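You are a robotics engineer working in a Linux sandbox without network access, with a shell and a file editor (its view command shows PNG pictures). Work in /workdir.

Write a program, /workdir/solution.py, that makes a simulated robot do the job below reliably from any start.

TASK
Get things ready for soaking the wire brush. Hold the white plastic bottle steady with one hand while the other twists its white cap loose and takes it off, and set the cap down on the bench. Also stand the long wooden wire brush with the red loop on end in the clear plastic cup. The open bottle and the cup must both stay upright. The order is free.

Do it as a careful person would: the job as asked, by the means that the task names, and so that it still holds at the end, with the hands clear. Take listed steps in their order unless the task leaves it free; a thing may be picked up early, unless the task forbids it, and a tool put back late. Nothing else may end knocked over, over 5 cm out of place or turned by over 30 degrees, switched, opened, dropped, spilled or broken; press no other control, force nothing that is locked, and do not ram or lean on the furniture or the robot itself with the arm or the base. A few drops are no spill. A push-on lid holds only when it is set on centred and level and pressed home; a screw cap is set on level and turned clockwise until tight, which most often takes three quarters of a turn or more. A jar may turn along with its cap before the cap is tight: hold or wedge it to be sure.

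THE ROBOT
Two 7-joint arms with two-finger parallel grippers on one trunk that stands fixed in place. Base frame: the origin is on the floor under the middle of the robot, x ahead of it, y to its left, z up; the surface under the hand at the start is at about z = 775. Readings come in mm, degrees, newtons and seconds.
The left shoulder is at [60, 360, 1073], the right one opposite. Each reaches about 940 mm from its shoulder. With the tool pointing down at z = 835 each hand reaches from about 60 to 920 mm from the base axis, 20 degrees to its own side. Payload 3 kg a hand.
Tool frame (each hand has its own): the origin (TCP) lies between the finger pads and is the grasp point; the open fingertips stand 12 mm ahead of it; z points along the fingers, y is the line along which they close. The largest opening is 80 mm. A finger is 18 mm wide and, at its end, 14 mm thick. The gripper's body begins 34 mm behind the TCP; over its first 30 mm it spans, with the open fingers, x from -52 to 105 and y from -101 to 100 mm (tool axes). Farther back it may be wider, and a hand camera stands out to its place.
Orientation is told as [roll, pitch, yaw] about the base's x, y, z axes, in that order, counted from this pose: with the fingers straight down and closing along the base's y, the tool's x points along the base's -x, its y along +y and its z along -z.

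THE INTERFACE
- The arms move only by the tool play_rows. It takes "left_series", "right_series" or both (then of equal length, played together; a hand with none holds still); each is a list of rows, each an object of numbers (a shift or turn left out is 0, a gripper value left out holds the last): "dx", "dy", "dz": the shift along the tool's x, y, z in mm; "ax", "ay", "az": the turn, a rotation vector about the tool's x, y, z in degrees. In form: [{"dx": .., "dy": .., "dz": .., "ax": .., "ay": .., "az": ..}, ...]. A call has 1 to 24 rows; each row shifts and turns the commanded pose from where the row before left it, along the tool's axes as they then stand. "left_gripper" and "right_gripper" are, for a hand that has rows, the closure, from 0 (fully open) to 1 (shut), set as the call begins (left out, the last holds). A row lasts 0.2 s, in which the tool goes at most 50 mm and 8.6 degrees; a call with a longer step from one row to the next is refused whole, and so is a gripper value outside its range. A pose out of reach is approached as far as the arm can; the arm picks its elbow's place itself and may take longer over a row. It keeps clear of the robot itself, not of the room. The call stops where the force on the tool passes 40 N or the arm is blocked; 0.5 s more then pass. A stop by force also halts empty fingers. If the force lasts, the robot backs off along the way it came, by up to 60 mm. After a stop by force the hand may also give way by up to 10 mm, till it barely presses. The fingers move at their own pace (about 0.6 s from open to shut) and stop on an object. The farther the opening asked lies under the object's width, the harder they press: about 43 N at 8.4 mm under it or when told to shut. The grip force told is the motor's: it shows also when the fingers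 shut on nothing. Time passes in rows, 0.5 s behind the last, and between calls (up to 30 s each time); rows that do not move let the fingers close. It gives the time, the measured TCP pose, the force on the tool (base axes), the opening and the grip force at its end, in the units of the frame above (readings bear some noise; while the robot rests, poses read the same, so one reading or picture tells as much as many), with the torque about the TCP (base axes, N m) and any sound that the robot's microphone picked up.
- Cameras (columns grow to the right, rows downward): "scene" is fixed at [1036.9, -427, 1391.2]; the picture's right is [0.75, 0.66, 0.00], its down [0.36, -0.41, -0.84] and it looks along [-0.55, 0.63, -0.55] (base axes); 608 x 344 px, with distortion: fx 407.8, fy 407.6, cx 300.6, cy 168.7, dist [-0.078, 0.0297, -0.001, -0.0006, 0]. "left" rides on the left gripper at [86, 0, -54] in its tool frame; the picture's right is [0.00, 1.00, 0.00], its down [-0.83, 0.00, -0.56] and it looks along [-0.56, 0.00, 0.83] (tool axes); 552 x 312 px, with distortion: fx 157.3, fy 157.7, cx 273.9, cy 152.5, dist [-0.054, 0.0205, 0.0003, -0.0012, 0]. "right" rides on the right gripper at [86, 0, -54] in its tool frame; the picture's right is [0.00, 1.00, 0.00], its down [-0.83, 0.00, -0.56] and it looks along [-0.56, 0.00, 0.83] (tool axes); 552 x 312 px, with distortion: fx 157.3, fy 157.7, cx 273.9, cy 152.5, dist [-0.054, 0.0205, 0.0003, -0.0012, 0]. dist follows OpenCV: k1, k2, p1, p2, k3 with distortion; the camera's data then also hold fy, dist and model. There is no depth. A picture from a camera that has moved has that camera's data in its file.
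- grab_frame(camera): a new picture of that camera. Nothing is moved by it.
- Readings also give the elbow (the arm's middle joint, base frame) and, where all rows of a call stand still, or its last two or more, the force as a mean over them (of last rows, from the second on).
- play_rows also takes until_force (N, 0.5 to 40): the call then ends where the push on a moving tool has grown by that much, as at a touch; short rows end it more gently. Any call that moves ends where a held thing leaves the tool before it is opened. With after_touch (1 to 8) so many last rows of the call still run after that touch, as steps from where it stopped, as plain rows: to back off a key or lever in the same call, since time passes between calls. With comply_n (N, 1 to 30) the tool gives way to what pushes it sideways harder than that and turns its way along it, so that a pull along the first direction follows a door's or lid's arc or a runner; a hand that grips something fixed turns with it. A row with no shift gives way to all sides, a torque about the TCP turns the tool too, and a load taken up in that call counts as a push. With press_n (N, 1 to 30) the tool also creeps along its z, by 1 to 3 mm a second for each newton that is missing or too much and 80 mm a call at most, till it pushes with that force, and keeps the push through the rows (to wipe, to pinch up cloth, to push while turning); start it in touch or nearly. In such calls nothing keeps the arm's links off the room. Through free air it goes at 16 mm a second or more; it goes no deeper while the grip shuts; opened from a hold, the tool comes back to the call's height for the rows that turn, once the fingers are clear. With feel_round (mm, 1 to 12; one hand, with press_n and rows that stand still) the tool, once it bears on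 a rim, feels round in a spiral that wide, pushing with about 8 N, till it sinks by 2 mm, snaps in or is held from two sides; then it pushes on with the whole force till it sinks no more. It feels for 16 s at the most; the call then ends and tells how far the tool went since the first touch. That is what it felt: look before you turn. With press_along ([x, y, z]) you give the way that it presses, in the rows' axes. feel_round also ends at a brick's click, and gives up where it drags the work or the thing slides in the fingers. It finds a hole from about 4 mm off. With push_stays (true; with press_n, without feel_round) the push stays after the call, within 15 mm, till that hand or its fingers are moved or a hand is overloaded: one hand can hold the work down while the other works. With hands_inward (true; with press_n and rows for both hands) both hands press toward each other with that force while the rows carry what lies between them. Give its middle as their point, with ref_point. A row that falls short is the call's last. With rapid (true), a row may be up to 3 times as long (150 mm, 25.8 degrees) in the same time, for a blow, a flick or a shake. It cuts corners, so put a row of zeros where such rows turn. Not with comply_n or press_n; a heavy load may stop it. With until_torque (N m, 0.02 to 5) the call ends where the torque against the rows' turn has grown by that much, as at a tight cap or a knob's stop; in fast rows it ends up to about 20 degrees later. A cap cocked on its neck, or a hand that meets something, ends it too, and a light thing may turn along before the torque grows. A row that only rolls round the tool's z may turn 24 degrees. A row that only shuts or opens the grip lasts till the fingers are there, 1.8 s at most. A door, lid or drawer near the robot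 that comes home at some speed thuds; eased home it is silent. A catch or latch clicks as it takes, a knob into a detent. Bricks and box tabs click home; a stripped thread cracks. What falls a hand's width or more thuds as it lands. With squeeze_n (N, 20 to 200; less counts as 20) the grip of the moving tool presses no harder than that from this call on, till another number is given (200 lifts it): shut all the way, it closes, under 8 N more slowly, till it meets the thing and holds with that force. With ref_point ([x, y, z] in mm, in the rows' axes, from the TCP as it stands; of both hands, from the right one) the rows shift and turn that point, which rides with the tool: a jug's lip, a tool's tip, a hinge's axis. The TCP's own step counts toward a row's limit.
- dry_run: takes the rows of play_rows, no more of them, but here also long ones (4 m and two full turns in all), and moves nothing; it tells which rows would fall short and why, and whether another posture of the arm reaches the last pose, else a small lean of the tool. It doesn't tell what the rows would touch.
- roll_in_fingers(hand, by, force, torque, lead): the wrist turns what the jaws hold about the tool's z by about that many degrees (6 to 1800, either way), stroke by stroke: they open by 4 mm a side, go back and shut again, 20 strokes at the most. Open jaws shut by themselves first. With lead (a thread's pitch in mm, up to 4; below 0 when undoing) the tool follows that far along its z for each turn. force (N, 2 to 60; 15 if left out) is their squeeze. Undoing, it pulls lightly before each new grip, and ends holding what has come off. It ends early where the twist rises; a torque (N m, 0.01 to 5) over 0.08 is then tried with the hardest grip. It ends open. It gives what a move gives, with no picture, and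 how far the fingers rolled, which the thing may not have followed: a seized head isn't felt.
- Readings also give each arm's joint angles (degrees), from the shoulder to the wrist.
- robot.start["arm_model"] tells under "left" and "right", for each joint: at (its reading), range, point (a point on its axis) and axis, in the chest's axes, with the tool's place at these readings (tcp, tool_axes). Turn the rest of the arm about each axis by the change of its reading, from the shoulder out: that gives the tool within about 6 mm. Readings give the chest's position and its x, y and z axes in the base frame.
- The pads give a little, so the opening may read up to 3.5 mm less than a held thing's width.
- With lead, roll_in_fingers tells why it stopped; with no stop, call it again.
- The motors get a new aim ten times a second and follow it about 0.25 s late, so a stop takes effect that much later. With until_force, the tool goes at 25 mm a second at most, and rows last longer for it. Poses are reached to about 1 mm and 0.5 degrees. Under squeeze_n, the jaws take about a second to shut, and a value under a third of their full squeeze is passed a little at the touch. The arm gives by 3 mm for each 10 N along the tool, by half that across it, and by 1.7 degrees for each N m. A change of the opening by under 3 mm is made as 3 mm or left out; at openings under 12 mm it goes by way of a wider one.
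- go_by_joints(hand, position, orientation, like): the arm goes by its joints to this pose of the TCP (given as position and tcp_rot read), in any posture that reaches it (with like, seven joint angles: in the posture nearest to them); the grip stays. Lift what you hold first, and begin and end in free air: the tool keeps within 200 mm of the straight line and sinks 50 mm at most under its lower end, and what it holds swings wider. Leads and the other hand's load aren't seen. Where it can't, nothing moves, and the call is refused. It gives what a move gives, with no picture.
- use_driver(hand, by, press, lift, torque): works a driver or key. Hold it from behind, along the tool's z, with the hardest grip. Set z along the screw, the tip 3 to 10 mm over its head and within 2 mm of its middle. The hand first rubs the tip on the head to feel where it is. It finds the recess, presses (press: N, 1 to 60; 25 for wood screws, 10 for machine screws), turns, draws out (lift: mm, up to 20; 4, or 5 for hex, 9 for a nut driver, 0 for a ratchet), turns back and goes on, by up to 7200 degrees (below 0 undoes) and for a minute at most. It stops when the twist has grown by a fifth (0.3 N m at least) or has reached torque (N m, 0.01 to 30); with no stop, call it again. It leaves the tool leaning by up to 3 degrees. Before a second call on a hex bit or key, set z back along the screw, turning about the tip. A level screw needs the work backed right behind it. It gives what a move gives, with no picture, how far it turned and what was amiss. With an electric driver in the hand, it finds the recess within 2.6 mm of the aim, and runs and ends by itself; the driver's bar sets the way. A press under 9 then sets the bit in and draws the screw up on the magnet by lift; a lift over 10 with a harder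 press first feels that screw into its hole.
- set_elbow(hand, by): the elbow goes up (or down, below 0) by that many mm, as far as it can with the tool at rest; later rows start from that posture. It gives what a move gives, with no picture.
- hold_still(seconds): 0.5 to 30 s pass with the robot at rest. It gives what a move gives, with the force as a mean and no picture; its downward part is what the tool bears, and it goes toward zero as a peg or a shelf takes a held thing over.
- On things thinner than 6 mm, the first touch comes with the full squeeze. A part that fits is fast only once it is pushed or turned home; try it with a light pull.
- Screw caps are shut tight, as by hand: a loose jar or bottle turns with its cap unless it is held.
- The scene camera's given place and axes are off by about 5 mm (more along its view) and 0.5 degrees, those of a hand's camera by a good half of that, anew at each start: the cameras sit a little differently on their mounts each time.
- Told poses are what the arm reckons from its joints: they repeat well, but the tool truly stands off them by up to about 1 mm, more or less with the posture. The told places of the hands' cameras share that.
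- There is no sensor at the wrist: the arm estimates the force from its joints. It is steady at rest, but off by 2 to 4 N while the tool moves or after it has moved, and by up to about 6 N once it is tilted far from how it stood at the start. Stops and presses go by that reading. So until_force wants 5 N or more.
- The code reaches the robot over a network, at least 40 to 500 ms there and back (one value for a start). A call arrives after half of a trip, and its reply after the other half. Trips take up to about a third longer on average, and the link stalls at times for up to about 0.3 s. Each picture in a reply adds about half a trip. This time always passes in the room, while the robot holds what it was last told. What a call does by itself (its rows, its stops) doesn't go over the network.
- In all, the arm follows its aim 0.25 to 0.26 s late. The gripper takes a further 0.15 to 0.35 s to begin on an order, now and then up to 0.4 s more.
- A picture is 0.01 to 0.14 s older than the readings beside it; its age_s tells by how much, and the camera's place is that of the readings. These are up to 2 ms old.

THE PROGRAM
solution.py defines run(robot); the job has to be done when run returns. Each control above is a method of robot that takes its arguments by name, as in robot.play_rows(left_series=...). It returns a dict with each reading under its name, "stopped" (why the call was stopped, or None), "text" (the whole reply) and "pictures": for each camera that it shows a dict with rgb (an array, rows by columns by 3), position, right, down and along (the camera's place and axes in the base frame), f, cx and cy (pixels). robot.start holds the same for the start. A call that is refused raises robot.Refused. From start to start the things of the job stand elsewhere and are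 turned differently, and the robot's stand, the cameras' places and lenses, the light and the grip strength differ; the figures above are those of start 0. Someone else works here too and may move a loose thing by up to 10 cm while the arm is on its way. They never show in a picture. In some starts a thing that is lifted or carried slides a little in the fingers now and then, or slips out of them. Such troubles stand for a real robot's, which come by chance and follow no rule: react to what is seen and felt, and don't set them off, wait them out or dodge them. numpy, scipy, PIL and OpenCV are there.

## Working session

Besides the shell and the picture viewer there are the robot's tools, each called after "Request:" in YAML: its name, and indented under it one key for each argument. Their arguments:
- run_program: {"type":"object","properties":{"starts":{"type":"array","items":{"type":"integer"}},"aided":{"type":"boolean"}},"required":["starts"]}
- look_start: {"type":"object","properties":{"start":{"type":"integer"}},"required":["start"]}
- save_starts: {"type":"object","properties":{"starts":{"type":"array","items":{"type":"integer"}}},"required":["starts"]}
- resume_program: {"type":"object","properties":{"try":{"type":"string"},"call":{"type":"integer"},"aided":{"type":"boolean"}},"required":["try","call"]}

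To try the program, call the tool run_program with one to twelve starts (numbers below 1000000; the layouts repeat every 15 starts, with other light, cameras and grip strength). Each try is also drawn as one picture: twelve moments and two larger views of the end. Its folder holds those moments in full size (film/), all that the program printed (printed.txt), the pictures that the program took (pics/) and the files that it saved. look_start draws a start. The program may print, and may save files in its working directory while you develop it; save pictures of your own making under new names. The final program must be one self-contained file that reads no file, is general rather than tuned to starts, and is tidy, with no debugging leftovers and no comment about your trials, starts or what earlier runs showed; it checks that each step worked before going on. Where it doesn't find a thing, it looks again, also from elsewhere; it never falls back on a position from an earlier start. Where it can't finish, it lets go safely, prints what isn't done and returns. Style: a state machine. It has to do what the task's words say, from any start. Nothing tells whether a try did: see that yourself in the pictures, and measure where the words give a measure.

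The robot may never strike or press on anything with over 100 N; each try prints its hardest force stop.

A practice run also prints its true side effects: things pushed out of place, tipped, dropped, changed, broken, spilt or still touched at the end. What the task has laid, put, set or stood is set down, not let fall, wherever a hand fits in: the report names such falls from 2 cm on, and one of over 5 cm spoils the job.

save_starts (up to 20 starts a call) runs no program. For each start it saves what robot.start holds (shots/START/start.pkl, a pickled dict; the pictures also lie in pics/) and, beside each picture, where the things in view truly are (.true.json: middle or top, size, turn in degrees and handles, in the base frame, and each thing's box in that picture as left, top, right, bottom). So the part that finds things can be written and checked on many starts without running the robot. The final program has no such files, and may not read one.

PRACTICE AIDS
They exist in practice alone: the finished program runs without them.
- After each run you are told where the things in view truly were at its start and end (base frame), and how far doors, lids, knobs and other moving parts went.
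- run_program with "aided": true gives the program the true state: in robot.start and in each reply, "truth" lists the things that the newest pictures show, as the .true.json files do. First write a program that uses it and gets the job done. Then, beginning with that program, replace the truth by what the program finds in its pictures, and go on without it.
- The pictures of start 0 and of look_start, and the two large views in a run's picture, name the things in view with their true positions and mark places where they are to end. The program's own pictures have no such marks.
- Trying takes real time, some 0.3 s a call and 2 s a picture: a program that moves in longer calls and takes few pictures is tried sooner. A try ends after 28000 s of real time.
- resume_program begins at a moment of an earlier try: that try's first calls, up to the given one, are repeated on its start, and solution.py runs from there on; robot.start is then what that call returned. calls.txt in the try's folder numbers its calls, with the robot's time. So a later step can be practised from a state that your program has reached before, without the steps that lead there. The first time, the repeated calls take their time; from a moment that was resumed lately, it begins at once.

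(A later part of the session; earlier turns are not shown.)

```bash
cd /workdir; cat src/10_geometry.py src/20_view.py src/30_round.py src/50_room.py
```

```text
"""Open the white bottle with two hands and stand the wire brush in the clear cup.

Units are mm, degrees and newtons; places are in the robot's base frame.
"""
import itertools
from collections import Counter, namedtuple
from enum import Enum, auto

import cv2
import numpy as np
from scipy import ndimage
from scipy.interpolate import CubicSpline
from scipy.spatial import cKDTree
from scipy.spatial.transform import Rotation

BENCH = 775.0
BENCH_MIDDLE, BENCH_SPAN = np.array([660.0, 0.0, BENCH]), 400  # the square that is searched
UP = np.array([0.0, 0.0, 1.0])
DOWN = np.diag([-1.0, 1.0, -1.0])  # tool axes with the fingers straight down
TRUNK_RADIUS = 40.0
SIDE = {"left": 1, "right": -1}


# ---------------------------------------------------------------- geometry

Pose = namedtuple("Pose", "p R")
IDENTITY = Pose(np.zeros(3), np.eye(3))


def turn(axis, degrees):
    """Rotation matrices about a unit vector, or about "x", "y" or "z"."""
    if isinstance(axis, str):
        axis = np.eye(3)["xyz".index(axis)]
    return Rotation.from_rotvec(np.radians(np.asarray(degrees, float))[..., None] * axis).as_matrix()


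def angle_between(Ra, Rb):
    return np.degrees(Rotation.from_matrix(Ra.T @ Rb).magnitude())


def place(pose, points):
    return np.asarray(points, float) @ pose.R.T + pose.p


def compose(a, b):
    return Pose(place(a, b.p), a.R @ b.R)


def inverse(pose):
    return Pose(-pose.R.T @ pose.p, pose.R.T)


def shifted(pose, by):
    return Pose(pose.p + by, pose.R)


def raised(pose, by):
    return shifted(pose, by * UP)


def at_height(xy, z):
    return np.array([xy[0], xy[1], z], float)


def heading(degrees):
    return turn("z", degrees)[..., 0]


def distance(a, b):
    return float(np.linalg.norm(np.asarray(a)[:2] - np.asarray(b)[:2]))


def ring(radius, z, count=48):
    return radius * heading(np.linspace(0, 360, count, endpoint=False)) + z * UP


def box_points(low, high, step):
    """Points on the faces of a box."""
    axes = [np.linspace(a, b, max(2, int(np.ceil((b - a) / step)) + 1)) for a, b in zip(low, high)]
    grid = np.stack(np.meshgrid(*axes, indexing="ij"), -1).reshape(-1, 3)
    return grid[(np.isclose(grid, low) | np.isclose(grid, high)).any(1)]


# ---------------------------------------------------------------- pictures

def blur(image, sigma):
    return cv2.GaussianBlur(image, (0, 0), sigma)


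def ramp(value, low, high):
    return np.clip((value - low) / (high - low), 0, 1).astype(np.float32)


def sample(image, uv):
    """Bilinear values of an image at any array of pixel places."""
    flat = np.asarray(uv, np.float32).reshape(-1, 2)
    count = len(flat)
    flat = np.pad(flat, ((0, -count % 1024), (0, 0))).reshape(-1, 1024, 2)
    values = cv2.remap(image, flat, None, cv2.INTER_LINEAR, borderMode=cv2.BORDER_CONSTANT)
    return values.reshape(-1, *image.shape[2:])[:count].reshape(uv.shape[:-1] + image.shape[2:])


def convex_mask(shape, corners):
    """A mask of the convex hull of these (column, row) places."""
    mask = np.zeros(shape, np.uint8)
    if len(corners):
        hull = cv2.convexHull(np.round(np.clip(corners, -1e4, 1e4) * 8).astype(np.int32))
        cv2.fillConvexPoly(mask, hull, 1, shift=3)
    return mask > 0


class View:
    """A hand camera's picture, its place and the colour cues drawn from it."""

    def __init__(self, picture, tool, gap, mount_error):
        self.tool, self.gap = tool, gap
        self.origin = picture["position"] + tool.R @ mount_error
        self.axes = Rotation.from_matrix([picture[k] for k in ("right", "down", "along")]).as_matrix()
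        self.focal = np.array([picture["f"], picture.get("fy", picture["f"])])
        self.centre = np.array([picture["cx"], picture["cy"]])
        self.dist = np.array(picture.get("dist", np.zeros(5)), float)
        self.log_rgb = np.log(blur(np.asarray(picture["rgb"], np.float32), 0.6) + 12)
        self.light = self.log_rgb.mean(2)
        self.open = np.ones(self.light.shape, np.float32)
        self._mask_hand()
        self.open[:2] = self.open[-2:] = self.open[:, :2] = self.open[:, -2:] = 0
        self._read_colours()

    def _mask_hand(self):
        half = self.gap / 2
        parts = [((-20, -95, -60), (21, 95, -33))]
        for s in (1, -1):
            parts += [((-10, s * half, -7), (10, s * (half + 15), 13)),
                      ((-11, s * (half + 8), -34), (11, s * (half + 28), -5))]
        for a, b in parts:
            uv = self.project(place(self.tool, box_points(np.minimum(a, b), np.maximum(a, b), 12)))
            self.open[convex_mask(self.open.shape, uv)] = 0

    def hide(self, spheres):
        """Leave out what these spheres (x, y, z, radius) cover; those of no radius outline one body."""
        balls, body = spheres[spheres[:, 3] > 0], spheres[spheres[:, 3] == 0, :3]
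        round_shape = np.vstack([ring(1, 0, 8), ring(0.7, 0.7, 6), ring(0.7, -0.7, 6), UP, -UP])
        for points in [ball[:3] + (ball[3] + 5) * round_shape for ball in balls] + [body]:
            ahead = (points - self.origin) @ self.axes[2] > 20
            self.open[convex_mask(self.open.shape, self.project(points[ahead]))] = 0

    def _read_colours(self):
        """Cues are judged against the wood in the same picture, which cancels the light."""
        r, g, b = self.log_rgb.transpose(2, 0, 1)
        warmth, rosy = r - b, r - g
        wood = (warmth > 0.3) & (warmth < 1.1) & (rosy > 0.15 * warmth) & (rosy < 0.55 * warmth)
        wood &= (self.open > 0) & (self.light > np.percentile(self.light, 50))
        wood_warmth = np.percentile(warmth[wood], 65) if wood.sum() > 500 else 0.6
        wood_light = np.median(self.light[wood]) if wood.sum() > 500 else 5.1
        self.warmth = warmth / wood_warmth
        self.shade = self.light - wood_light
        tint = 3 * (g - 0.55 * r - 0.45 * b)
        self.pallor = 1 - np.sqrt(self.warmth ** 2 + tint ** 2 + np.minimum(self.shade + 0.1, 0) ** 2)
        self.pallor = np.maximum(self.pallor, -0.2).astype(np.float32)
        self.white = ramp(self.pallor, 0.5, 0.75)
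        self.dark = ramp(self.shade, -0.5, -0.8)
        self.red = ramp(rosy - 0.3 * np.maximum(g - b, 0), 0.2, 0.6)
        self.yellow = ramp(g - b - 1.5 * np.abs(rosy), 0.3, 0.7)
        self.wood = (ramp(self.warmth, 0.5, 0.65) * ramp(self.shade, -0.8, -0.6)
                     * (1 - self.red) * (1 - self.yellow))

    def detail(self, points):
        """Pixels to the mm at these points."""
        return self.focal[0] / np.maximum(np.linalg.norm(points - self.origin, axis=-1), 50)

    def project(self, points):
        q = (np.asarray(points, float) - self.origin) @ self.axes.T
        x, y = (np.clip(q[..., i] / np.maximum(q[..., 2], 1.0), -4, 4) for i in (0, 1))
        k1, k2, p1, p2, k3 = self.dist
        r2 = x * x + y * y
        gain = 1 + r2 * (k1 + r2 * (k2 + r2 * k3))
        u = x * gain + 2 * p1 * x * y + p2 * (r2 + 2 * x * x)
        v = y * gain + p1 * (r2 + 2 * y * y) + 2 * p2 * x * y
        return np.stack([u, v], -1) * self.focal + self.centre

    def covered_by(self, blocks):
        """A mask of the pixels that show any of these blocks."""
        mask = np.zeros(self.open.shape, bool)
        for block in blocks:
            mask |= convex_mask(mask.shape, self.project(block.corners()))
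        return mask

    def read(self, cue, points):
        """A cue at these points, and whether the camera has them in its picture."""
        uv = self.project(points)
        return sample(getattr(self, cue), uv), sample(self.open, uv) > 0.99


# edges on the face of a finger that its camera sees: from and to (out from the pad's face, along the tool's z)
FINGER_EDGES = (((0, 8.3), (8, 8.3)), ((0, -6.1), (7, -6.1)), ((8.75, 7.5), (8.75, -5.5)), ((13.9, 7.5), (13.9, -5)),
                ((15.3, -6.7), (26, -22.4)), ((26.1, -23), (26.1, -31)))


def find_mount_error(views):
    """How far a hand camera sits off its told place, from where the edges of its own fingers show."""
    def sharpness(errors):
        total = 0
        for view, s, edge in itertools.product(views, (1, -1), FINGER_EDGES):
            line = np.c_[np.full(12, 9.6), np.linspace(*edge, 12) + [view.gap / 2, 0]] * [1, s, 1]
            uv = view.project(place(view.tool, line - errors[:, None]))
            across = (uv[:, -1:] - uv[:, :1])[..., ::-1] * [1, -1]
            across /= np.linalg.norm(across, axis=-1, keepdims=True)
            total = total + np.sqrt(np.abs(sample(view.light, uv + across) - sample(view.light, uv - across))).sum(1)
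        return total

    best = np.zeros(3)
    for span, count in ((10.5, 29), (1.0, 11), (0.25, 11)):
        errors = best + np.array(list(itertools.product(np.linspace(-span, span, count), repeat=3)))
        best = errors[sharpness(errors).argmax()]
    return best


def mean_cue(views, cue, points):
    """A cue at these points, averaged over the views that show them; near views count more."""
    total = weights = 0
    for view in views:
        values, seen = view.read(cue, points)
        weight = seen * view.detail(points) ** 2
        total, weights = total + weight * values, weights + weight
    return (total / (weights + 0.01)).astype(np.float32)

# ---------------------------------------------------------------- finding round things

# parts: convex profiles as (radius, height over the foot); contrast: its pallor against the bench;
# enough: the outline score from which it counts as found
Round = namedtuple("Round", "name parts contrast enough")
BOTTLE_BODY = [(37.5, 1), (37.5, 97), (14, 137)]
BOTTLE = Round("bottle", [BOTTLE_BODY, [(17, 145), (17, 161)]], 0.5, 0.33)
OPEN_BOTTLE = Round("bottle", [BOTTLE_BODY, [(14, 143), (14, 158)]], 0.5, 0.33)
CUP = Round("cup", [[(29, 1), (39, 110)]], 0.2, 0.36)
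CAP = Round("cap", [[(17, 1), (17, 16)]], 0.5, 0.52)
CANISTER_LID = Round("canister", [[(22.5, 42), (22.5, 52)]], 0.5, 0.22)
FAINT = 0.68  # the share of that score that bears out a thing at a known place


def outline(view, feet, profile, per_leg):
    """Closed pixel outlines of a convex round body that stands on each of these feet."""
    radius, height = np.array(profile, float).T
    away = view.origin - feet
    reach = np.hypot(away[:, :1], away[:, 1:2]) + 1e-6
    over = away[:, 2:] - height
    slope = -np.diff(radius) / np.diff(height)
    graze = np.arccos(np.clip((radius[:-1] - slope * over[:, :-1]) / reach, -1, 1))
    corners = np.hstack([np.pi * (over[:, :1] < 0), graze, np.pi * (over[:, -1:] > 0)])
    nodes = np.arange(2 * len(radius))
    steps = np.linspace(0, nodes[-1], nodes[-1] * per_leg + 1)
    blend = np.maximum(1 - np.abs(np.r_[steps[:0:-1], steps] - nodes[:, None]), 0)
    angle = np.repeat(corners, 2, 1)[:, 1:-1] @ blend * np.r_[-np.ones(len(steps) - 1), np.ones(len(steps))]
    angle += np.arctan2(away[:, 1:2], away[:, :1])
    r, z = np.repeat(radius, 2) @ blend, np.repeat(height, 2) @ blend
    return view.project(feet[:, None] + np.stack([r * np.cos(angle), r * np.sin(angle), z + 0 * angle], -1))


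def outline_score(views, thing, feet, spread, per_leg):
    """How well the thing's outline parts pale from less pale, about 0 to 1, at each foot."""
    found = seen = 0
    for view in views:
        gap = np.maximum(spread * view.detail(feet + 60 * UP), 1.3)
        uv = np.concatenate([np.stack([o[:, :-1], o[:, 1:]]) for o in
                             (outline(view, feet, part, per_leg) for part in thing.parts)], 2)
        middle, edge = uv.mean(0), uv[1] - uv[0]
        length = np.linalg.norm(edge, axis=-1) + 1e-6
        outward = edge[..., ::-1] * [-1, 1] * (gap[:, None] / length)[..., None]
        step = sample(view.pallor, middle - outward) - sample(view.pallor, middle + outward)
        weight = length / length.sum(1, keepdims=True) * (sample(view.open, middle + outward) > 0.99)
        found = found + (weight * np.tanh(step / thing.contrast)).sum(1)
        seen = seen + weight.sum(1)
    return found / (seen + 0.3)


def square_grid(centre, span, step):
    steps = np.arange(-span, span + step / 2, step)
    return centre + np.array([(x, y, 0) for x in steps for y in steps])


def refine_round(views, thing, foot):
    for span, step, spread in ((10, 2.5, 3.5), (3, 0.75, 0), (1, 0.25, 0)):
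        feet = square_grid(foot, span, step)
        scores = outline_score(views, thing, feet, spread, 14)
        foot = feet[scores.argmax()]
    return foot, scores.max()


def peaks(points, scores, count, apart):
    """Indices of the best points that keep a distance from each other."""
    scores, picked = scores.copy(), []
    while len(picked) < count and np.isfinite(scores).any():
        picked.append(scores.argmax())
        scores[np.linalg.norm(points - points[picked[-1]], axis=1) < apart] = -np.inf
    return picked


def find_round(views, thing, feet, last_seen=None):
    """The foot point of a round thing that stands near any of these, or None; where it last was, a faint one counts."""
    if not len(feet):
        return None
    scores = outline_score(views, thing, feet, 7, 6)
    foot, score = max((refine_round(views, thing, feet[i]) for i in peaks(feet, scores, 4, 25)), key=lambda f: f[1])
    if score > thing.enough:
        return foot
    return last_seen if last_seen is not None and score_near(views, thing, last_seen) > FAINT * thing.enough else None


def score_near(views, thing, foot, within=5):
    return outline_score(views, thing, square_grid(foot, within, 1), 0, 14).max()


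def shows_round(views, thing, foot, within=5):
    """Whether any view bears out that the thing stands at this foot."""
    return any(score_near([view], thing, foot, within) > FAINT * thing.enough for view in views)

# ---------------------------------------------------------------- what stands in the way

class Block(namedtuple("Block", "pose half rounding top")):
    """An upright solid on the bench: a rectangle of these half sides with rounded corners."""

    def corners(self):
        way = heading(np.arange(7.5, 360, 15))
        rim = place(self.pose, np.sign(way) * (np.r_[self.half, 0] - self.rounding) + self.rounding * way)
        return np.vstack([rim * [1, 1, 0] + z * UP for z in (BENCH, self.top)])

    def gap(self, points):
        """How far these points are from it in the plan."""
        out = np.abs((points - self.pose.p) @ self.pose.R)[..., :2] - self.half + self.rounding
        return np.maximum(np.linalg.norm(np.maximum(out, 0), axis=-1) - self.rounding, 0)


def cylinder(foot, radius, top):
    return Block(Pose(at_height(foot, 0), np.eye(3)), np.array([radius, radius]), radius, top)


class Room:
    """A map of what stands on the bench, apart from the things of the job."""

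    CELL = 5.0
    CORNER = np.array([150.0, -650.0, BENCH])
    SHAPE = (200, 260, 50)
    SPOOL_TOP, CANISTER_TOP, LID_TOP = 841.0, 827.0, 917.0
    # blocks round the middle of the dryer's lid (x from, x to, half width, top): its looks, and what to keep out of
    DRYER_LOOKS = ((-115, 119, 108, 917), (-119, 138, 119, 835), (110, 160, 119, 821), (140, 174, 119, 802),
                   (110, 160, 44, 890))
    DRYER_BULK = ((-129, 130, 126, 917), (110, 183, 127, 841), (110, 164, 48, 895))

    def __init__(self, views):
        self.views = views
        index = np.stack(np.meshgrid(*map(np.arange, self.SHAPE[:2]), [0], indexing="ij"), -1)[:, :, 0]
        self.cells = self.CORNER + self.CELL * index
        wood = ndimage.binary_opening(mean_cue(views, "wood", self.cells) > 0.5, np.ones((8, 8)))
        self.bench = convex_mask(self.SHAPE[:2], np.argwhere(wood)[:, ::-1])
        self.blocks = self._dryer() + self._spools()
        self.height = self._heights(self.blocks)
        self.open_bench = (self.bench & (self.height == BENCH)).astype(np.float32)
        self.field = self.free = None

    def finish(self, things):
        """Add the small clutter; things are the blocks that the job's own things take up."""
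        self.blocks += self._canisters(things)
        clutter = self._carve(self.blocks + things)
        self.height = np.maximum(self._heights(self.blocks), clutter)
        levels = BENCH + self.CELL * np.arange(self.SHAPE[2], dtype=np.float32)
        solid = clutter[..., None] > levels + 0.5
        self.field = ndimage.distance_transform_edt(~solid).astype(np.float32) * self.CELL - self.CELL / 2
        for block in self.blocks:
            gap = block.gap(self.cells).astype(np.float32)[..., None]
            self.field = np.minimum(self.field, np.hypot(gap, np.maximum(levels - block.top, 0)))
        for view in self.views:
            view.bare = np.maximum(view.wood, ndimage.binary_dilation(view.covered_by(things), iterations=2))
        bare = ndimage.binary_closing(mean_cue(self.views, "bare", self.cells) > 0.4, np.ones((3, 3)))
        self.free = ndimage.distance_transform_edt(bare & self.bench & (self.height == BENCH)) * self.CELL

    def free_feet(self, centre=BENCH_MIDDLE, span=BENCH_SPAN, beside=None):
        """Places round a centre, on the bench and outside the dryer and the spools, where a thing may stand."""
        feet = square_grid(at_height(centre, BENCH), span, 8)
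        feet = feet[self._look_up(self.open_bench, feet) > 0.5]
        return feet if beside is None else feet[np.linalg.norm(feet - beside, axis=1) > 52]

    def top(self, points):
        return self._look_up(self.height, points)

    def bare_round(self, points):
        """How far the bench is bare round these points."""
        return self._look_up(self.free, points)

    def clearance(self, points):
        return self._look_up(self.field, points)

    def _look_up(self, table, points):
        index = np.moveaxis((points - self.CORNER) / self.CELL, -1, 0)[:table.ndim]
        return ndimage.map_coordinates(table, index, order=1, mode="nearest")

    def _heights(self, blocks):
        height = np.full(self.SHAPE[:2], BENCH)
        for block in blocks:
            height = np.maximum(height, (block.gap(self.cells) == 0) * block.top)
        return height

    def _level(self, z):
        return self.cells + (z - BENCH) * UP

    def _in_all(self, cue, z, wanted=True):
        """Cells of a level where no view speaks against the cue, or against its absence."""
        values, seen = np.array([view.read(cue, self._level(z)) for view in self.views]).transpose(1, 0, 2, 3)
        return (((values > 0.5) == wanted) | (seen == 0)).all(0) & (seen.sum(0) > 0)

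    @staticmethod
    def _blocks_at(sizes, rounding, x, y, yaw):
        R = turn("z", yaw)
        return [Block(Pose(R[:, 0] * (low + high) / 2 + [x, y, 0], R), np.array([(high - low) / 2, half]),
                      rounding, top) for low, high, half, top in sizes]

    def _dryer(self):
        """The dryer is found by its big dark lid, and then fitted by its outline against the wood."""
        lid = (self._in_all("wood", self.LID_TOP, wanted=False) & self.bench).astype(np.float32)
        offsets = np.moveaxis(np.mgrid[-42:43, -42:43], 0, -1) * self.CELL
        fits = []
        for yaw in np.arange(-44, 45, 2):
            reach = np.abs(offsets @ turn("z", yaw)[:2, :2]).max(-1)
            inside, outside = reach < 116, (reach > 116) & (reach < 140)
            scores = cv2.filter2D(lid, -1, inside / inside.sum() - 0.5 * outside / outside.sum())
            fits.append((scores.max(), yaw, scores.argmax()))
        score, yaw, cell = max(fits)
        if score < 0.5:
            return []
        warm = [ramp(view.warmth, 0.2, 0.8) for view in self.views]
        edges = [(blur(cue, 4) - cue) * cv2.erode(view.open, np.ones((11, 11))) for view, cue in zip(self.views, warm)]

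        def fit(where):
            blocks = self._blocks_at(self.DRYER_LOOKS, 14, *where)
            return sum(edge[view.covered_by(blocks)].sum() for view, edge in zip(self.views, edges))

        best = np.r_[self.cells.reshape(-1, 3)[cell, :2], yaw]
        for step, way in itertools.product((4, 2, 1), np.diag([1, 1, 0.4])):
            best = max((best + k * step * way for k in range(-3, 4)), key=fit)
        return self._blocks_at(self.DRYER_BULK, 3, *best)

    def _discs(self, inner, outer, radius, apart):
        """Places of the discs of this radius where one cue lies inside another."""
        reach = np.hypot(*np.mgrid[-12:13, -12:13]) * self.CELL
        disc, rim = reach < radius - 4, (reach > radius + 6) & (reach < radius + 18)
        inside, outside = (cv2.filter2D(cue, -1, k / k.sum()) for cue, k in ((inner, disc), (outer, rim)))
        scores = np.where(self.bench & (inside > 0.6) & (outside > 0.6), inside + outside, -np.inf)
        points = self.cells.reshape(-1, 3)
        return points[peaks(points, scores.ravel(), 16, apart)]

    def _spools(self):
        hub, card = (mean_cue(self.views, cue, self._level(self.SPOOL_TOP)) for cue in ("dark", "wood"))
        return [cylinder(foot, 101, self.SPOOL_TOP) for foot in self._discs(hub, card, 27, 175)]

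    def _canisters(self, things):
        white = self._in_all("white", self.CANISTER_TOP).astype(np.float32)
        fits = [refine_round(self.views, CANISTER_LID, foot) for foot in self._discs(white, 1 - white, 22, 42)
                if all(block.gap(foot) > 12 for block in self.blocks + things)]
        return [cylinder(foot, 23, self.CANISTER_TOP) for foot, score in fits if score > CANISTER_LID.enough]

    def _carve(self, blocks):
        """Heights of whatever hides the wood from every camera and is none of these blocks."""
        unknown = [view.open * ~ndimage.binary_dilation(view.covered_by(blocks), iterations=3) for view in self.views]
        height = np.full(self.SHAPE[:2], BENCH)
        standing = ndimage.binary_erosion(self.bench, iterations=3)
        for z in np.arange(BENCH + 4, 855, 8):
            witnesses = sum(sample(mask, view.project(self._level(z))) for view, mask in zip(self.views, unknown))
            standing &= self._in_all("wood", z, wanted=False) & (witnesses > 1.5)
            height[standing] = z + 4
        return ndimage.grey_dilation(ndimage.grey_opening(height, 2), 3)


class Scene:
    """The room and where the things of the job are; a thing that is nowhere on the bench is None.

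    bottle_home is where the bottle stood before the robot moved it.
    """

    def __init__(self, room, bottle=None, cup=None, brush=None, cap=None, brush_in_cup=False, bottle_home=None):
        self.room, self.bottle, self.cup, self.brush, self.cap = room, bottle, cup, brush, cap
        self.brush_in_cup, self.bottle_home = brush_in_cup, bottle_home

    def changed(self, **places):
        return Scene(**{**vars(self), **places})

    def differs_from(self, other):
        """Whether a thing that both scenes hold is clearly elsewhere."""
        mine, theirs = ([scene.bottle, scene.cup, scene.brush and scene.brush.p] for scene in (self, other))
        return any(a is not None and b is not None and distance(a, b) > 15 for a, b in zip(mine, theirs))

    def _posts(self):
        """Upright cylinders: name, foot, radius, bottom, top."""
        posts = [("bottle", self.bottle, *size) for size in ((38, BENCH, 885), (28, 885, 905), (18, 905, 937))]
        posts += [("cup", self.cup, *size) for size in ((34, BENCH, 820), (40, 820, 886))]
        posts += [("cup", self.cup, 75, 886, 990)] * self.brush_in_cup + [("cap", self.cap, 18, BENCH, 792)]
        return [post for post in posts if post[1] is not None]

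    def blocks(self):
        brush = [] if self.brush is None else [Block(shifted(self.brush, -5 * self.brush.R[:, 1]),
                                                     np.array([105, 17]), 8, BENCH + 21)]
        return brush + [cylinder(foot, radius, top) for _, foot, radius, _, top in self._posts()]

    def clearance(self, points, skip=()):
        """How far these points are from everything but the bench top and the things named in skip."""
        gaps = [self.room.clearance(points), np.hypot(points[..., 0], points[..., 1]) - TRUNK_RADIUS]
        for name, foot, radius, bottom, top in self._posts():
            if name not in skip:
                out = np.linalg.norm((points - foot)[..., :2], axis=-1) - radius
                gaps.append(np.hypot(np.maximum(out, 0), points[..., 2] - np.clip(points[..., 2], bottom, top)))
        if self.brush is not None and "brush" not in skip:
            local = (points - self.brush.p) @ self.brush.R
            gaps.append(np.linalg.norm(np.maximum(np.abs(local - [0, 0, 10]) - [104, 20, 11], 0), axis=-1))
        return np.minimum.reduce(gaps)
```

```bash
cd /workdir; cat src/65_plan.py
```

```text
# ---------------------------------------------------------------- planning

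HIGH, HIGH_WITH_BRUSH = 1100.0, 1180.0  # heights from which a hand may swing round freely
OVER_ALL_THINGS, LIFT = 950.0, 185.0  # LIFT takes a thing from the bench to that height
HOLD_HEIGHT, HOLD_TILT, HOLD_SHORT = 868.0, 20.0, 8.0
CAP_GRIP_HEIGHT, CAP_BELOW_TCP, CAP_LIFT = 934.0, 14.0, 35.0
STROKE = 70.0
CAP_OPENING, BRUSH_OPENING, PASS_OPENING = 48.0, 42.0, 56.0
BRUSH_LEAN = 14.0
# places along the brush where the fingers close square
BUTT, LOOP_GRIP, BARE_STICK, HEAD = -103.0, -68.5, (14, 3, -8, 30), (60, 72, 84)

# lead holds the poses by which the hand gets to the first of the others; without any it swings there
Route = namedtuple("Route", "arm opening poses postures merit lead", defaults=[()])


def between(a, b, share):
    swing = Rotation.from_matrix(a.R.T @ b.R).as_rotvec()
    return Pose(a.p + share * (b.p - a.p), a.R @ Rotation.from_rotvec(share * swing).as_matrix())


def stacked(poses):
    return Pose(np.array([pose.p for pose in poses]), np.array([pose.R for pose in poses]))


def sphere_gaps(middles, radii, others):
    """For each row of spheres, the least gap to the other spheres."""
    gaps = np.full(middles.shape[:-1], np.inf)
    for radius in np.unique(others[:, 3]):
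        tree = cKDTree(others[others[:, 3] == radius, :3])
        gaps = np.minimum(gaps, tree.query(middles, distance_upper_bound=radius + 130)[0] - radius)
    return (gaps - radii).min(-1)


def room_round(scene, middles, radii, skip, other, lowest=BENCH + 8):
    """For each row of spheres, the least gap to the things and to the other arm; -1 if they get too low."""
    gaps = (scene.clearance(middles, skip) - radii).min(-1)
    if other is not None:
        gaps = np.minimum(gaps, sphere_gaps(middles, radii, other))
    return np.where((middles[..., 2] - radii).min(-1) > lowest, gaps, -1)


def room_for_hand(scene, tools, gap, skip=(), other=None):
    bulk, tips = (part[:, :3] @ tools.R.transpose(0, 2, 1) + tools.p[:, None]
                  for part in (HAND_BODY, hand_fingers(gap)))
    return np.minimum(room_round(scene, bulk, HAND_BODY[:, 3], skip, other),
                      room_round(scene, tips, 0, {*skip, "brush"}, other, lowest=0))


def find_routes(scene, arms, paths, gap, skip=(), least=5.0, height=HIGH, posture=None, other=None, limit=240):
    """Yield routes along these (merit, poses) paths that are free and in reach, the better ones first.

    A route begins at a gate at the given height, or else from a given posture. The fingers may
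    touch the bench and the brush, and the hand the things named in skip; other holds the spheres
    of the other arm.
    """
    def follow(arm, chosen):
        ways = [poses if posture is not None else [arm.gate(poses[0], height), *poses] for _, poses in chosen]
        seeds = arm.seeds if posture is None else np.atleast_2d(posture)
        q, good, steps = np.tile(seeds, (len(ways), 1)), np.arange(len(ways) * len(seeds)), 40
        room, leeway, postures = np.full(len(q), 30.0), np.full(len(q), 30.0), []
        for leg, share in [(0, 0)] + list(itertools.product(range(len(ways[0]) - 1), (0.25, 0.5, 0.75, 1))):
            tools = stacked([between(way[leg], way[leg + 1], share) for way in ways])
            which = good // len(seeds)
            q[good], reached = arm.solve(Pose(tools.p[which], tools.R[which]), q[good], steps)
            room[good] = np.minimum.reduce([room[good], room_for_hand(scene, tools, gap, skip, other)[which],
                                            room_round(scene, arm.links(q[good]), arm.RADII, skip, other)])
            leeway[good] = np.minimum(leeway[good], arm.leeway(q[good]))
            good, steps = good[reached & (room[good] > least) & (leeway[good] > least_leeway)], 8
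            if not len(good):
                return []
            if share in (0, 1):
                postures.append(q.copy())
        elbow = arm.links(q[good])[:, 0, 2]
        merits = room[good] + 0.6 * leeway[good] + np.minimum(elbow - 1250, 0) / 15
        best = {i // len(seeds): (i, merit) for merit, i in sorted(zip(merits, good))}
        return [Route(arm, gap, ways[k], [at[i] for at in postures], merit + chosen[k][0])
                for k, (i, merit) in best.items()]

    if not paths:
        return
    least_leeway = np.clip(0.6 * least, 5, 9)
    room = room_for_hand(scene, stacked([poses[-1] for _, poses in paths]), gap, skip, other)
    order = np.argsort([-merit - min(gap, 30) for (merit, _), gap in zip(paths, room)])
    queues = [[paths[i] for i in order if room[i] > least and all(arm.slack(pose) > 8 for pose in paths[i][1])][:limit]
              for arm in arms]
    for first in range(0, limit, 24):
        routes = [route for arm, queue in zip(arms, queues) if queue[first:]
                  for route in follow(arm, queue[first:first + 24])]
        yield from sorted(routes, key=lambda route: -route.merit)[:6]


def pointing_down(yaw):
    return turn("z", yaw) @ DOWN


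def yaw_of(pose):
    """The heading of a tool whose fingers close level."""
    return np.degrees(np.arctan2(-pose.R[0, 1], pose.R[1, 1]))


def watch_routes(scene, arm, start, posture, target, shapes):
    """Routes to poses from which the camera sees a target while the other arm takes these shapes in turn."""
    paths = []
    for spot, height, yaw in itertools.product(square_grid(target, 320, 80), (1090, 1200), range(-90, 91, 45)):
        pose = Pose(at_height(spot, height), pointing_down(yaw))
        camera = place(pose, HAND_CAMERA)
        back, aside, below = (target - camera) @ pose.R * [-1, 1, 1]
        if 0.1 * below < back < 0.85 * below and abs(aside) < below and arm.slack(pose) > 20:
            paths.append((-0.15 * np.linalg.norm(target - camera) - 0.1 * abs(yaw), [start, pose], camera))
    sight = np.linspace([camera for _, _, camera in paths], target, 14, axis=1)[:, :-2]
    first, later = (np.minimum(sphere_gaps(sight, 0, np.vstack(part)), 70) for part in (shapes[:2], shapes[1:]))
    first = np.minimum(first, 60 + scene.clearance(sight).min(1))
    paths = [(merit + (a + b) / 2, poses) for (merit, poses, _), a, b in zip(paths, first, later) if a > 10]
    return find_routes(scene, [arm], paths, 80, least=25, posture=posture, other=np.vstack(shapes))


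# ---------------------------------------------------------------- planning for the bottle

def hold_path(bottle, yaw):
    """Poses that bring the fingers round the bottle's body from the side, the camera underneath."""
    ahead = heading(yaw)
    hold = Pose(at_height(bottle, HOLD_HEIGHT) - HOLD_SHORT * ahead, turn("z", yaw) @ turn("y", HOLD_TILT - 90) @ DOWN)
    return [shifted(hold, up * UP - back * ahead) for up, back in ((55, 80), (0, 30), (0, 0))]


def twist_path(bottle, yaw):
    """Poses over the cap and at the beginning and end of a stroke round it."""
    cap = at_height(bottle, CAP_GRIP_HEIGHT)
    begin, end = (Pose(cap, pointing_down(yaw + way * STROKE / 2)) for way in (-1, 1))
    return [raised(begin, 45), begin, end]


def cap_routes(scene, arm, start, posture):
    """Routes that carry the cap from a pose in the air to a bare spot, off the bottle's way home and the brush."""
    scene = scene.changed(cap=None)
    spots = square_grid(BENCH_MIDDLE, BENCH_SPAN, 20)
    bare = np.minimum(scene.room.bare_round(spots), scene.clearance(spots + 10 * UP))
    for foot in () if scene.bottle is None else np.linspace(scene.bottle, scene.bottle_home, 8):
        bare = np.minimum(bare, np.linalg.norm(spots - foot, axis=1) - 40)
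    merits = 0.4 * np.minimum(bare, 60) - 0.1 * np.linalg.norm(spots - at_height(start.p, BENCH), axis=1)
    if scene.brush is not None:
        merits += 0.25 * np.minimum(cKDTree(place(scene.brush, BRUSH_SHAPE)).query(spots)[0], 200)
    paths = []
    for i, swing in itertools.product(np.flatnonzero(bare > 34), range(-140, 141, 35)):
        down = Pose(spots[i] + CAP_BELOW_TCP * UP, turn("z", swing) @ start.R)
        paths.append((merits[i] - 0.03 * abs(swing), [start, Pose(at_height(down.p, start.p[2]), down.R), down]))
    return find_routes(scene, [arm], paths, CAP_OPENING, least=12, posture=posture, limit=720)


def cap_taking_routes(scene, arms):
    """Routes that take the cap up from the bench."""
    takes = [Pose(scene.cap + (CAP_BELOW_TCP + 1) * UP, pointing_down(yaw)) for yaw in range(-180, 180, 15)]
    return find_routes(scene, arms, [(0, [raised(take, LIFT), take]) for take in takes], PASS_OPENING, {"cap"}, 8)


def twist_routes(scene, arms, hold):
    """Routes on which the other hand twists the cap."""
    paths = [(0, twist_path(scene.bottle, yaw_of(hold.poses[-1]) + flip)) for flip in (0, 180)]
    return find_routes(scene, [arm for arm in arms if arm is not hold.arm], paths, CAP_OPENING, {"bottle"}, least=0,
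                       other=np.vstack([hold.arm.spheres(posture, 76) for posture in hold.postures[1:]]))


def hold_routes(scene, arms, least):
    """Routes for holding the bottle that leave the other hand room to twist its cap."""
    paths = [(0, hold_path(scene.bottle, yaw)) for yaw in range(-110, 111, 5)]
    holds = itertools.islice(find_routes(scene, arms, paths, 80, {"bottle"}, least), 8)
    return (hold for hold in holds if any(twist_routes(scene, arms, hold)))


def exit_routes(scene, arm, start, posture, other):
    """Routes that bring a hand up into free air past the other arm."""
    gates = [Pose(at_height(spot, HIGH), start.R) for spot in square_grid(start.p, 240, 60)]
    paths = [(-0.03 * distance(gate.p, start.p), [start, gate]) for gate in gates]
    return find_routes(scene, [arm], paths, 80, least=0, posture=posture, other=other)


def bottle_routes(scene, arms, to):
    """Routes that take the bottle by its top and carry it just over the bench."""
    line = np.linspace(scene.bottle, to, 12) + 12 * UP
    gaps = scene.clearance(line, {"bottle"})
    if scene.room.bare_round(line[-1:])[0] < 44 or gaps[-1] < 44 or gaps.min() < min(gaps[0] - 1, 44):
        return iter(())
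    paths = []
    for yaw in range(-180, 180, 20):
        take, put = (Pose(at_height(foot, CAP_GRIP_HEIGHT - 1), pointing_down(yaw)) for foot in (scene.bottle, to))
        paths.append((-0.03 * abs(yaw), [raised(take, 70), take, put, raised(put, 70)]))
    return find_routes(scene, arms, paths, CAP_OPENING, {"bottle"}, least=8)


def room_making_routes(scene, arms, routes_in):
    """Yield routes that carry the bottle to where routes_in(scene, arms, least) finds a way on, the nearest first."""
    for radius, count, least in ((33, 12, 18), (33, 24, 14), (65, 14, 18), (100, 18, 18), (145, 24, 16), (200, 24, 14)):
        found = []
        for foot in scene.bottle_home + ring(radius, 0, count):
            for route in itertools.islice(bottle_routes(scene, arms, foot), 1):
                for next_route in itertools.islice(routes_in(scene.changed(bottle=foot), arms, least), 1):
                    found.append(route._replace(merit=next_route.merit))
        yield from sorted(found, key=lambda route: -route.merit)


def homing_routes(scene, arms):
    """Yield routes that carry the bottle back to where it stood, or else near it."""
    for foot in scene.bottle_home + np.vstack([np.zeros(3), ring(15, 0, 8), ring(30, 0, 12)]):
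        yield from bottle_routes(scene, arms, foot)


# ---------------------------------------------------------------- planning for the brush

def stick_point(along):
    """The middle of what the fingers close on at a place along the brush."""
    return np.array([along, np.interp(along, (-100, -85, -64, -30, 35, 50), (0.5, -4.5, -4.5, 3, 3, -7)), 8.0])


def by_loop_end(grip):
    """Whether the fingers are at the loop end of the brush; grip is the brush's pose in the tool frame."""
    return inverse(grip).p[0] < -45


def grasp_at(along, tilt, flip=0, skew=0, roll=0):
    """The tool pose, in the brush's frame, that takes it across its stick.

    The fingers lean toward the bristles by tilt; without flip the camera is on that side.
    """
    return Pose(stick_point(along), turn("z", skew) @ turn("x", roll) @ turn("y", -tilt) @ pointing_down(180 + flip))


def fingers_reach(R, opening, way):
    """How far the fingertips stand out from the TCP in a direction."""
    x, y, z = way @ R
    return 9 * abs(x) + (opening / 2 + 14) * abs(y) + max(12 * z, -8 * z)


def over_bench(pose, opening, gap):
    """A pose in the lying brush's frame, raised or lowered until the fingertips keep this gap from the bench."""
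    return Pose(at_height(pose.p, gap + fingers_reach(pose.R, opening, -UP)), pose.R)


def grasp_table(alongs, skews, tilts, best_tilt=0, rolls=(0,)):
    """For each place along the lying brush and each skew, grasps in its frame with their merits."""
    return {(along, skew): [(-0.8 * abs(skew) - 0.1 * abs(along - alongs[0]) - 0.2 * abs(tilt - best_tilt) - abs(roll),
                             over_bench(grasp_at(along, tilt, flip, skew, roll), BRUSH_OPENING, 1.2))
                            for tilt, flip, roll in itertools.product(tilts, (0, 180), rolls)]
            for along, skew in itertools.product(alongs, skews)}


STANDING_GRASPS = grasp_table((LOOP_GRIP,), (0, -4, 4, -8, 8), range(-8, 27, 2), best_tilt=18)
PASSING_GRASPS = grasp_table(BARE_STICK + HEAD, (0, -6, 6, -12, 12), range(-40, 41, 4))
DRAGGING_GRASPS = grasp_table((14, -8, 30, *HEAD, LOOP_GRIP, BUTT), (0, -8, 8), range(-42, 43, 6), rolls=(0, -7, 7))


def turned_about(pose, pivot, degrees):
    return Pose(pivot + turn("z", degrees) @ (pose.p - pivot), turn("z", degrees) @ pose.R)


def room_round_brush(scene, brush):
    return scene.clearance(place(brush, BRUSH_SHAPE), {"brush"}).min()


def grasp_routes(scene, arms, table, least):
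    """Routes that bring the fingers round the lying brush, which has room to turn square between them."""
    brush, paths = scene.brush, []
    enough = min(room_round_brush(scene, brush) - 2, 8)
    for (along, skew), grasps in table.items():
        if room_round_brush(scene, turned_about(brush, place(brush, stick_point(along)), skew)) > enough:
            placed = ((merit, compose(brush, grasp)) for merit, grasp in grasps)
            paths += [(merit, [raised(grasp, LIFT), grasp]) for merit, grasp in placed]
    return find_routes(scene, arms, paths, BRUSH_OPENING, (), least)


def carry_routes(scene, arm, grip, paths, least, start=None, posture=None):
    """Yield routes that bring the held brush to these paths.

    From a given start it is carried just over the things, turned either way round; else it is swung there high up.
    """
    scene, ways = scene.changed(brush=None), []
    if start is None:
        yield from find_routes(scene, [arm], paths, BRUSH_OPENING, (), least, HIGH_WITH_BRUSH, limit=480)
        return
    shape = np.vstack([HAND_BODY[:, :3], place(grip, BRUSH_SHAPE)])
    for merit, poses in paths:
        nearer = (yaw_of(poses[0]) - yaw_of(start) + 180) % 360 - 180
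        for swing in [swing for swing in (nearer, nearer - np.copysign(360, nearer)) if abs(swing) < 300]:
            lead, unturned = [start], turned_about(poses[0], poses[0].p, -swing)
            for share in (1 / 3, 2 / 3):
                p, R = between(start, unturned, share)
                height = OVER_ALL_THINGS - (shape @ R[2]).min()
                lead.append(arm.gate(Pose(at_height(p, height), turn("z", share * swing) @ R), height))
            ways.append((merit - 0.03 * abs(swing), lead + poses))
    for route in find_routes(scene, [arm], ways, BRUSH_OPENING, (), least, posture=posture, limit=480):
        yield route._replace(lead=route.poses[1:4], poses=[route.poses[3], *route.poses[3:]],
                             postures=[route.postures[3], *route.postures[3:]])


def stand_path(cup, grip, yaw, lean_to):
    """Poses that lower the brush, held as grip tells, into the cup, leaning, and then draw the hand back."""
    along = grip.R[:, 0]
    across = np.cross([0, 1, 0], along) / np.linalg.norm(np.cross([0, 1, 0], along))
    upright = np.c_[-UP, heading(yaw), heading(yaw - 90)] @ np.c_[along, across, np.cross(along, across)].T
    R = turn(heading(yaw + lean_to + 90), BRUSH_LEAN) @ upright
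    tip = at_height(cup, BENCH + 5) - 7 * heading(yaw + lean_to)
    inside = Pose(tip - R @ place(grip, BRUSH_TIP), R)
    return [raised(inside, 170), raised(inside, 130), inside, shifted(inside, -60 * R[:, 2])]


def stand_routes(scene, arm, grip, least, *start):
    paths = [(-0.15 * min(abs(lean_to), 180 - abs(lean_to)), stand_path(scene.cup, grip, yaw, lean_to))
             for yaw in range(-180, 180, 12) for lean_to in range(-135, 181, 45) if by_loop_end(grip)]
    return carry_routes(scene, arm, grip, paths, least, *start)


def lay_routes(scene, arm, grip, *start):
    """Routes that lay the carried brush on a bare part of the bench, as flat as the hand allows."""
    spots = square_grid(BENCH_MIDDLE, 300, 30)
    paths = []
    for spot, yaw in itertools.product(spots[scene.room.bare_round(spots) > 30], range(-180, 180, 30)):
        flat = Pose(spot, turn("z", yaw))
        room = min(room_round_brush(scene, flat), scene.room.bare_round(place(flat, BRUSH_SHAPE)).min())
        for slope in (0, 8, 16) * int(room > 20):
            R = flat.R @ turn("y", slope)
            down = compose(Pose(place(flat, BRUSH_TIP) - R @ BRUSH_TIP, R), inverse(grip))
            paths.append((0.3 * min(room, 70) - 2 * slope, [raised(down, LIFT), down]))
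    return carry_routes(scene, arm, grip, paths, 10, *start)


def pass_plans(scene, giver, taker, grip, least, *start):
    """Yield routes on which one hand offers the brush over the bench and the other takes it by the loop end."""
    side, offers = SIDE[giver.side], []
    for x, rise, swing, slope in itertools.product((540, 620), (10, 60, 110), (60, 90, 120), (0, 20, 40)):
        R = turn("z", side * swing) @ turn("y", slope)
        offer = compose(Pose(np.array([x, 0, OVER_ALL_THINGS + rise - R[2] @ BRUSH_TIP]), R), inverse(grip))
        back = shifted(offer, -70 * offer.R[:, 2])
        offers.append((-0.2 * rise, [offer, back, shifted(back, [0, side * 120, 0])]))
    air = scene.changed(brush=None)
    for offer in itertools.islice(carry_routes(air, giver, grip, offers, 25, *start), 12):
        brush = compose(offer.poses[-3], grip)
        other = np.vstack([giver.spheres(q, BRUSH_OPENING) for q in offer.postures[-3:]])
        grasps = [compose(brush, grasp_at(LOOP_GRIP - 5, tilt)) for tilt in (70, 90, 110)]
        paths = [(-3 * i, [shifted(grasp, -back * grasp.R[:, 2]) for back in (200, 80, 0)])
                 for i, grasp in enumerate(grasps)]
        for take in find_routes(air, [taker], paths, PASS_OPENING, (), 15, HIGH_WITH_BRUSH, other=other):
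            held = compose(inverse(take.poses[-1]), brush)
            if any(stand_routes(scene, taker, held, least, *(start and (take.poses[-1], take.postures[-1])))):
                yield offer, take


def take_routes(scene, arms, least):
    """Yield routes that take the lying brush: first by the loop end, else farther along to pass it on."""
    for table in (STANDING_GRASPS, PASSING_GRASPS):
        for route in itertools.islice(grasp_routes(scene, arms, table, least), 6):
            grip, start = compose(inverse(route.poses[-1]), scene.brush), (route.poses[1], route.postures[1])
            taker = next(arm for arm in arms if arm is not route.arm)
            if any(stand_routes(scene, route.arm, grip, max(least, 11), *start) if by_loop_end(grip)
                   else pass_plans(scene, route.arm, taker, grip, max(least, 11), *start)):
                yield route._replace(merit=route.merit + 10 * by_loop_end(grip))


def slides_freely(scene, end):
    """Whether the lying brush gets to this pose without meeting anything, and lies on bare bench there."""
    room = [room_round_brush(scene, between(scene.brush, end, share)) for share in np.linspace(0, 1, 5)]
    return min(room) > min(room[0] - 2, 8) and scene.room.bare_round(place(end, [[-40, 0, 0], [40, 0, 0]])).min() > 5


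def push_table():
    """Ways to push the brush sideways, in its frame: merit, opening, outcome and (merit, poses) for the hand.

    Spread fingers round its middle steer it. Shut fingers at one end swing it about the other.
    """
    table = []
    for along, edge, opening in ((25, 10, 48), (2, -4, 48), (-84, 7, 0), (-84, -19, 0), (-60, 7, 0), (-60, -18, 0),
                                 (78, 4, 0), (78, -22, 0)):
        spot, push, touches = np.array([along, edge, 0.0]), np.array([0.0, -np.sign(edge), 0.0]), []
        for yaw, tilt, roll in itertools.product((90, -90) if opening else range(0, 360, 30), range(-30, 31, 10),
                                                 (0,) if opening else (0, -14, 14)):
            R = turn("z", yaw) @ turn("y", -tilt) @ turn("x", roll) @ DOWN
            touch = over_bench(Pose(spot - fingers_reach(R, opening, push) * push, R), opening, 3.0)
            touches.append((-0.2 * (abs(tilt) + abs(roll)), shifted(touch, -7 * push), touch))
        rates = (0, -0.25, 0.25, -0.5, 0.5) if opening else (np.degrees(-np.sign(edge * along) / (abs(along) + 68)),)
        for way, rate in itertools.product((30, 50, 70, 95), rates):
            outcome = shifted(turned_about(IDENTITY, spot, way * rate), way * push)
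            table.append((-way * (0.1 + 0.2 * abs(rate)), opening, outcome, touches))
    return table


PUSHES = push_table()


def push_routes(scene, arms, least, routes_in):
    """Yield routes on which the fingertips push the brush to where routes_in(scene, arms, least) finds a way on."""
    brush, found = scene.brush, []
    for merit, opening, outcome, touches in PUSHES:
        pushed = compose(brush, outcome)
        if not slides_freely(scene, pushed):
            continue
        paths = [(worth, [compose(brush, raised(begin, LIFT)), compose(brush, begin), compose(pushed, touch)])
                 for worth, begin, touch in touches]
        for route in itertools.islice(find_routes(scene, arms, paths, opening, (), 0.7 * least), 1):
            for take in itertools.islice(routes_in(scene.changed(brush=pushed), arms, least + 3), 1):
                found.append(route._replace(merit=merit + route.merit + take.merit))
    yield from sorted(found, key=lambda route: -route.merit)


def pinch_routes(scene, arms, least):
    return grasp_routes(scene, arms, DRAGGING_GRASPS, least)


def drag_routes(scene, arms, least):
    """Yield routes that pinch the brush anywhere and slide it to where it can be taken, the shortest first."""
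    brush, pinches = scene.brush, list(itertools.islice(pinch_routes(scene, arms, least), 12))
    moves = itertools.product(square_grid(0, 120, 30), range(-60, 61, 15)) if pinches else ()
    for shift, swing in sorted(moves, key=lambda move: np.hypot(np.linalg.norm(move[0]), 1.5 * move[1])):
        dragged = shifted(turned_about(brush, brush.p, swing), shift)
        if slides_freely(scene, dragged):
            motion = compose(dragged, inverse(brush))
            paths = [(merit, [over, pinch, compose(motion, pinch), compose(motion, over)])
                     for _, _, (_, over, pinch), _, merit, _ in pinches]
            for route in itertools.islice(find_routes(scene, arms, paths, BRUSH_OPENING, (), least), 1):
                if any(take_routes(scene.changed(brush=dragged), arms, least + 5)):
                    yield route


def brush_routes(scene, arms, least):
    """Routes that take the brush, or that shift it so that it can be taken."""
    return itertools.chain(take_routes(scene, arms, least), push_routes(scene, arms, least, take_routes),
                           drag_routes(scene, arms, least))
```

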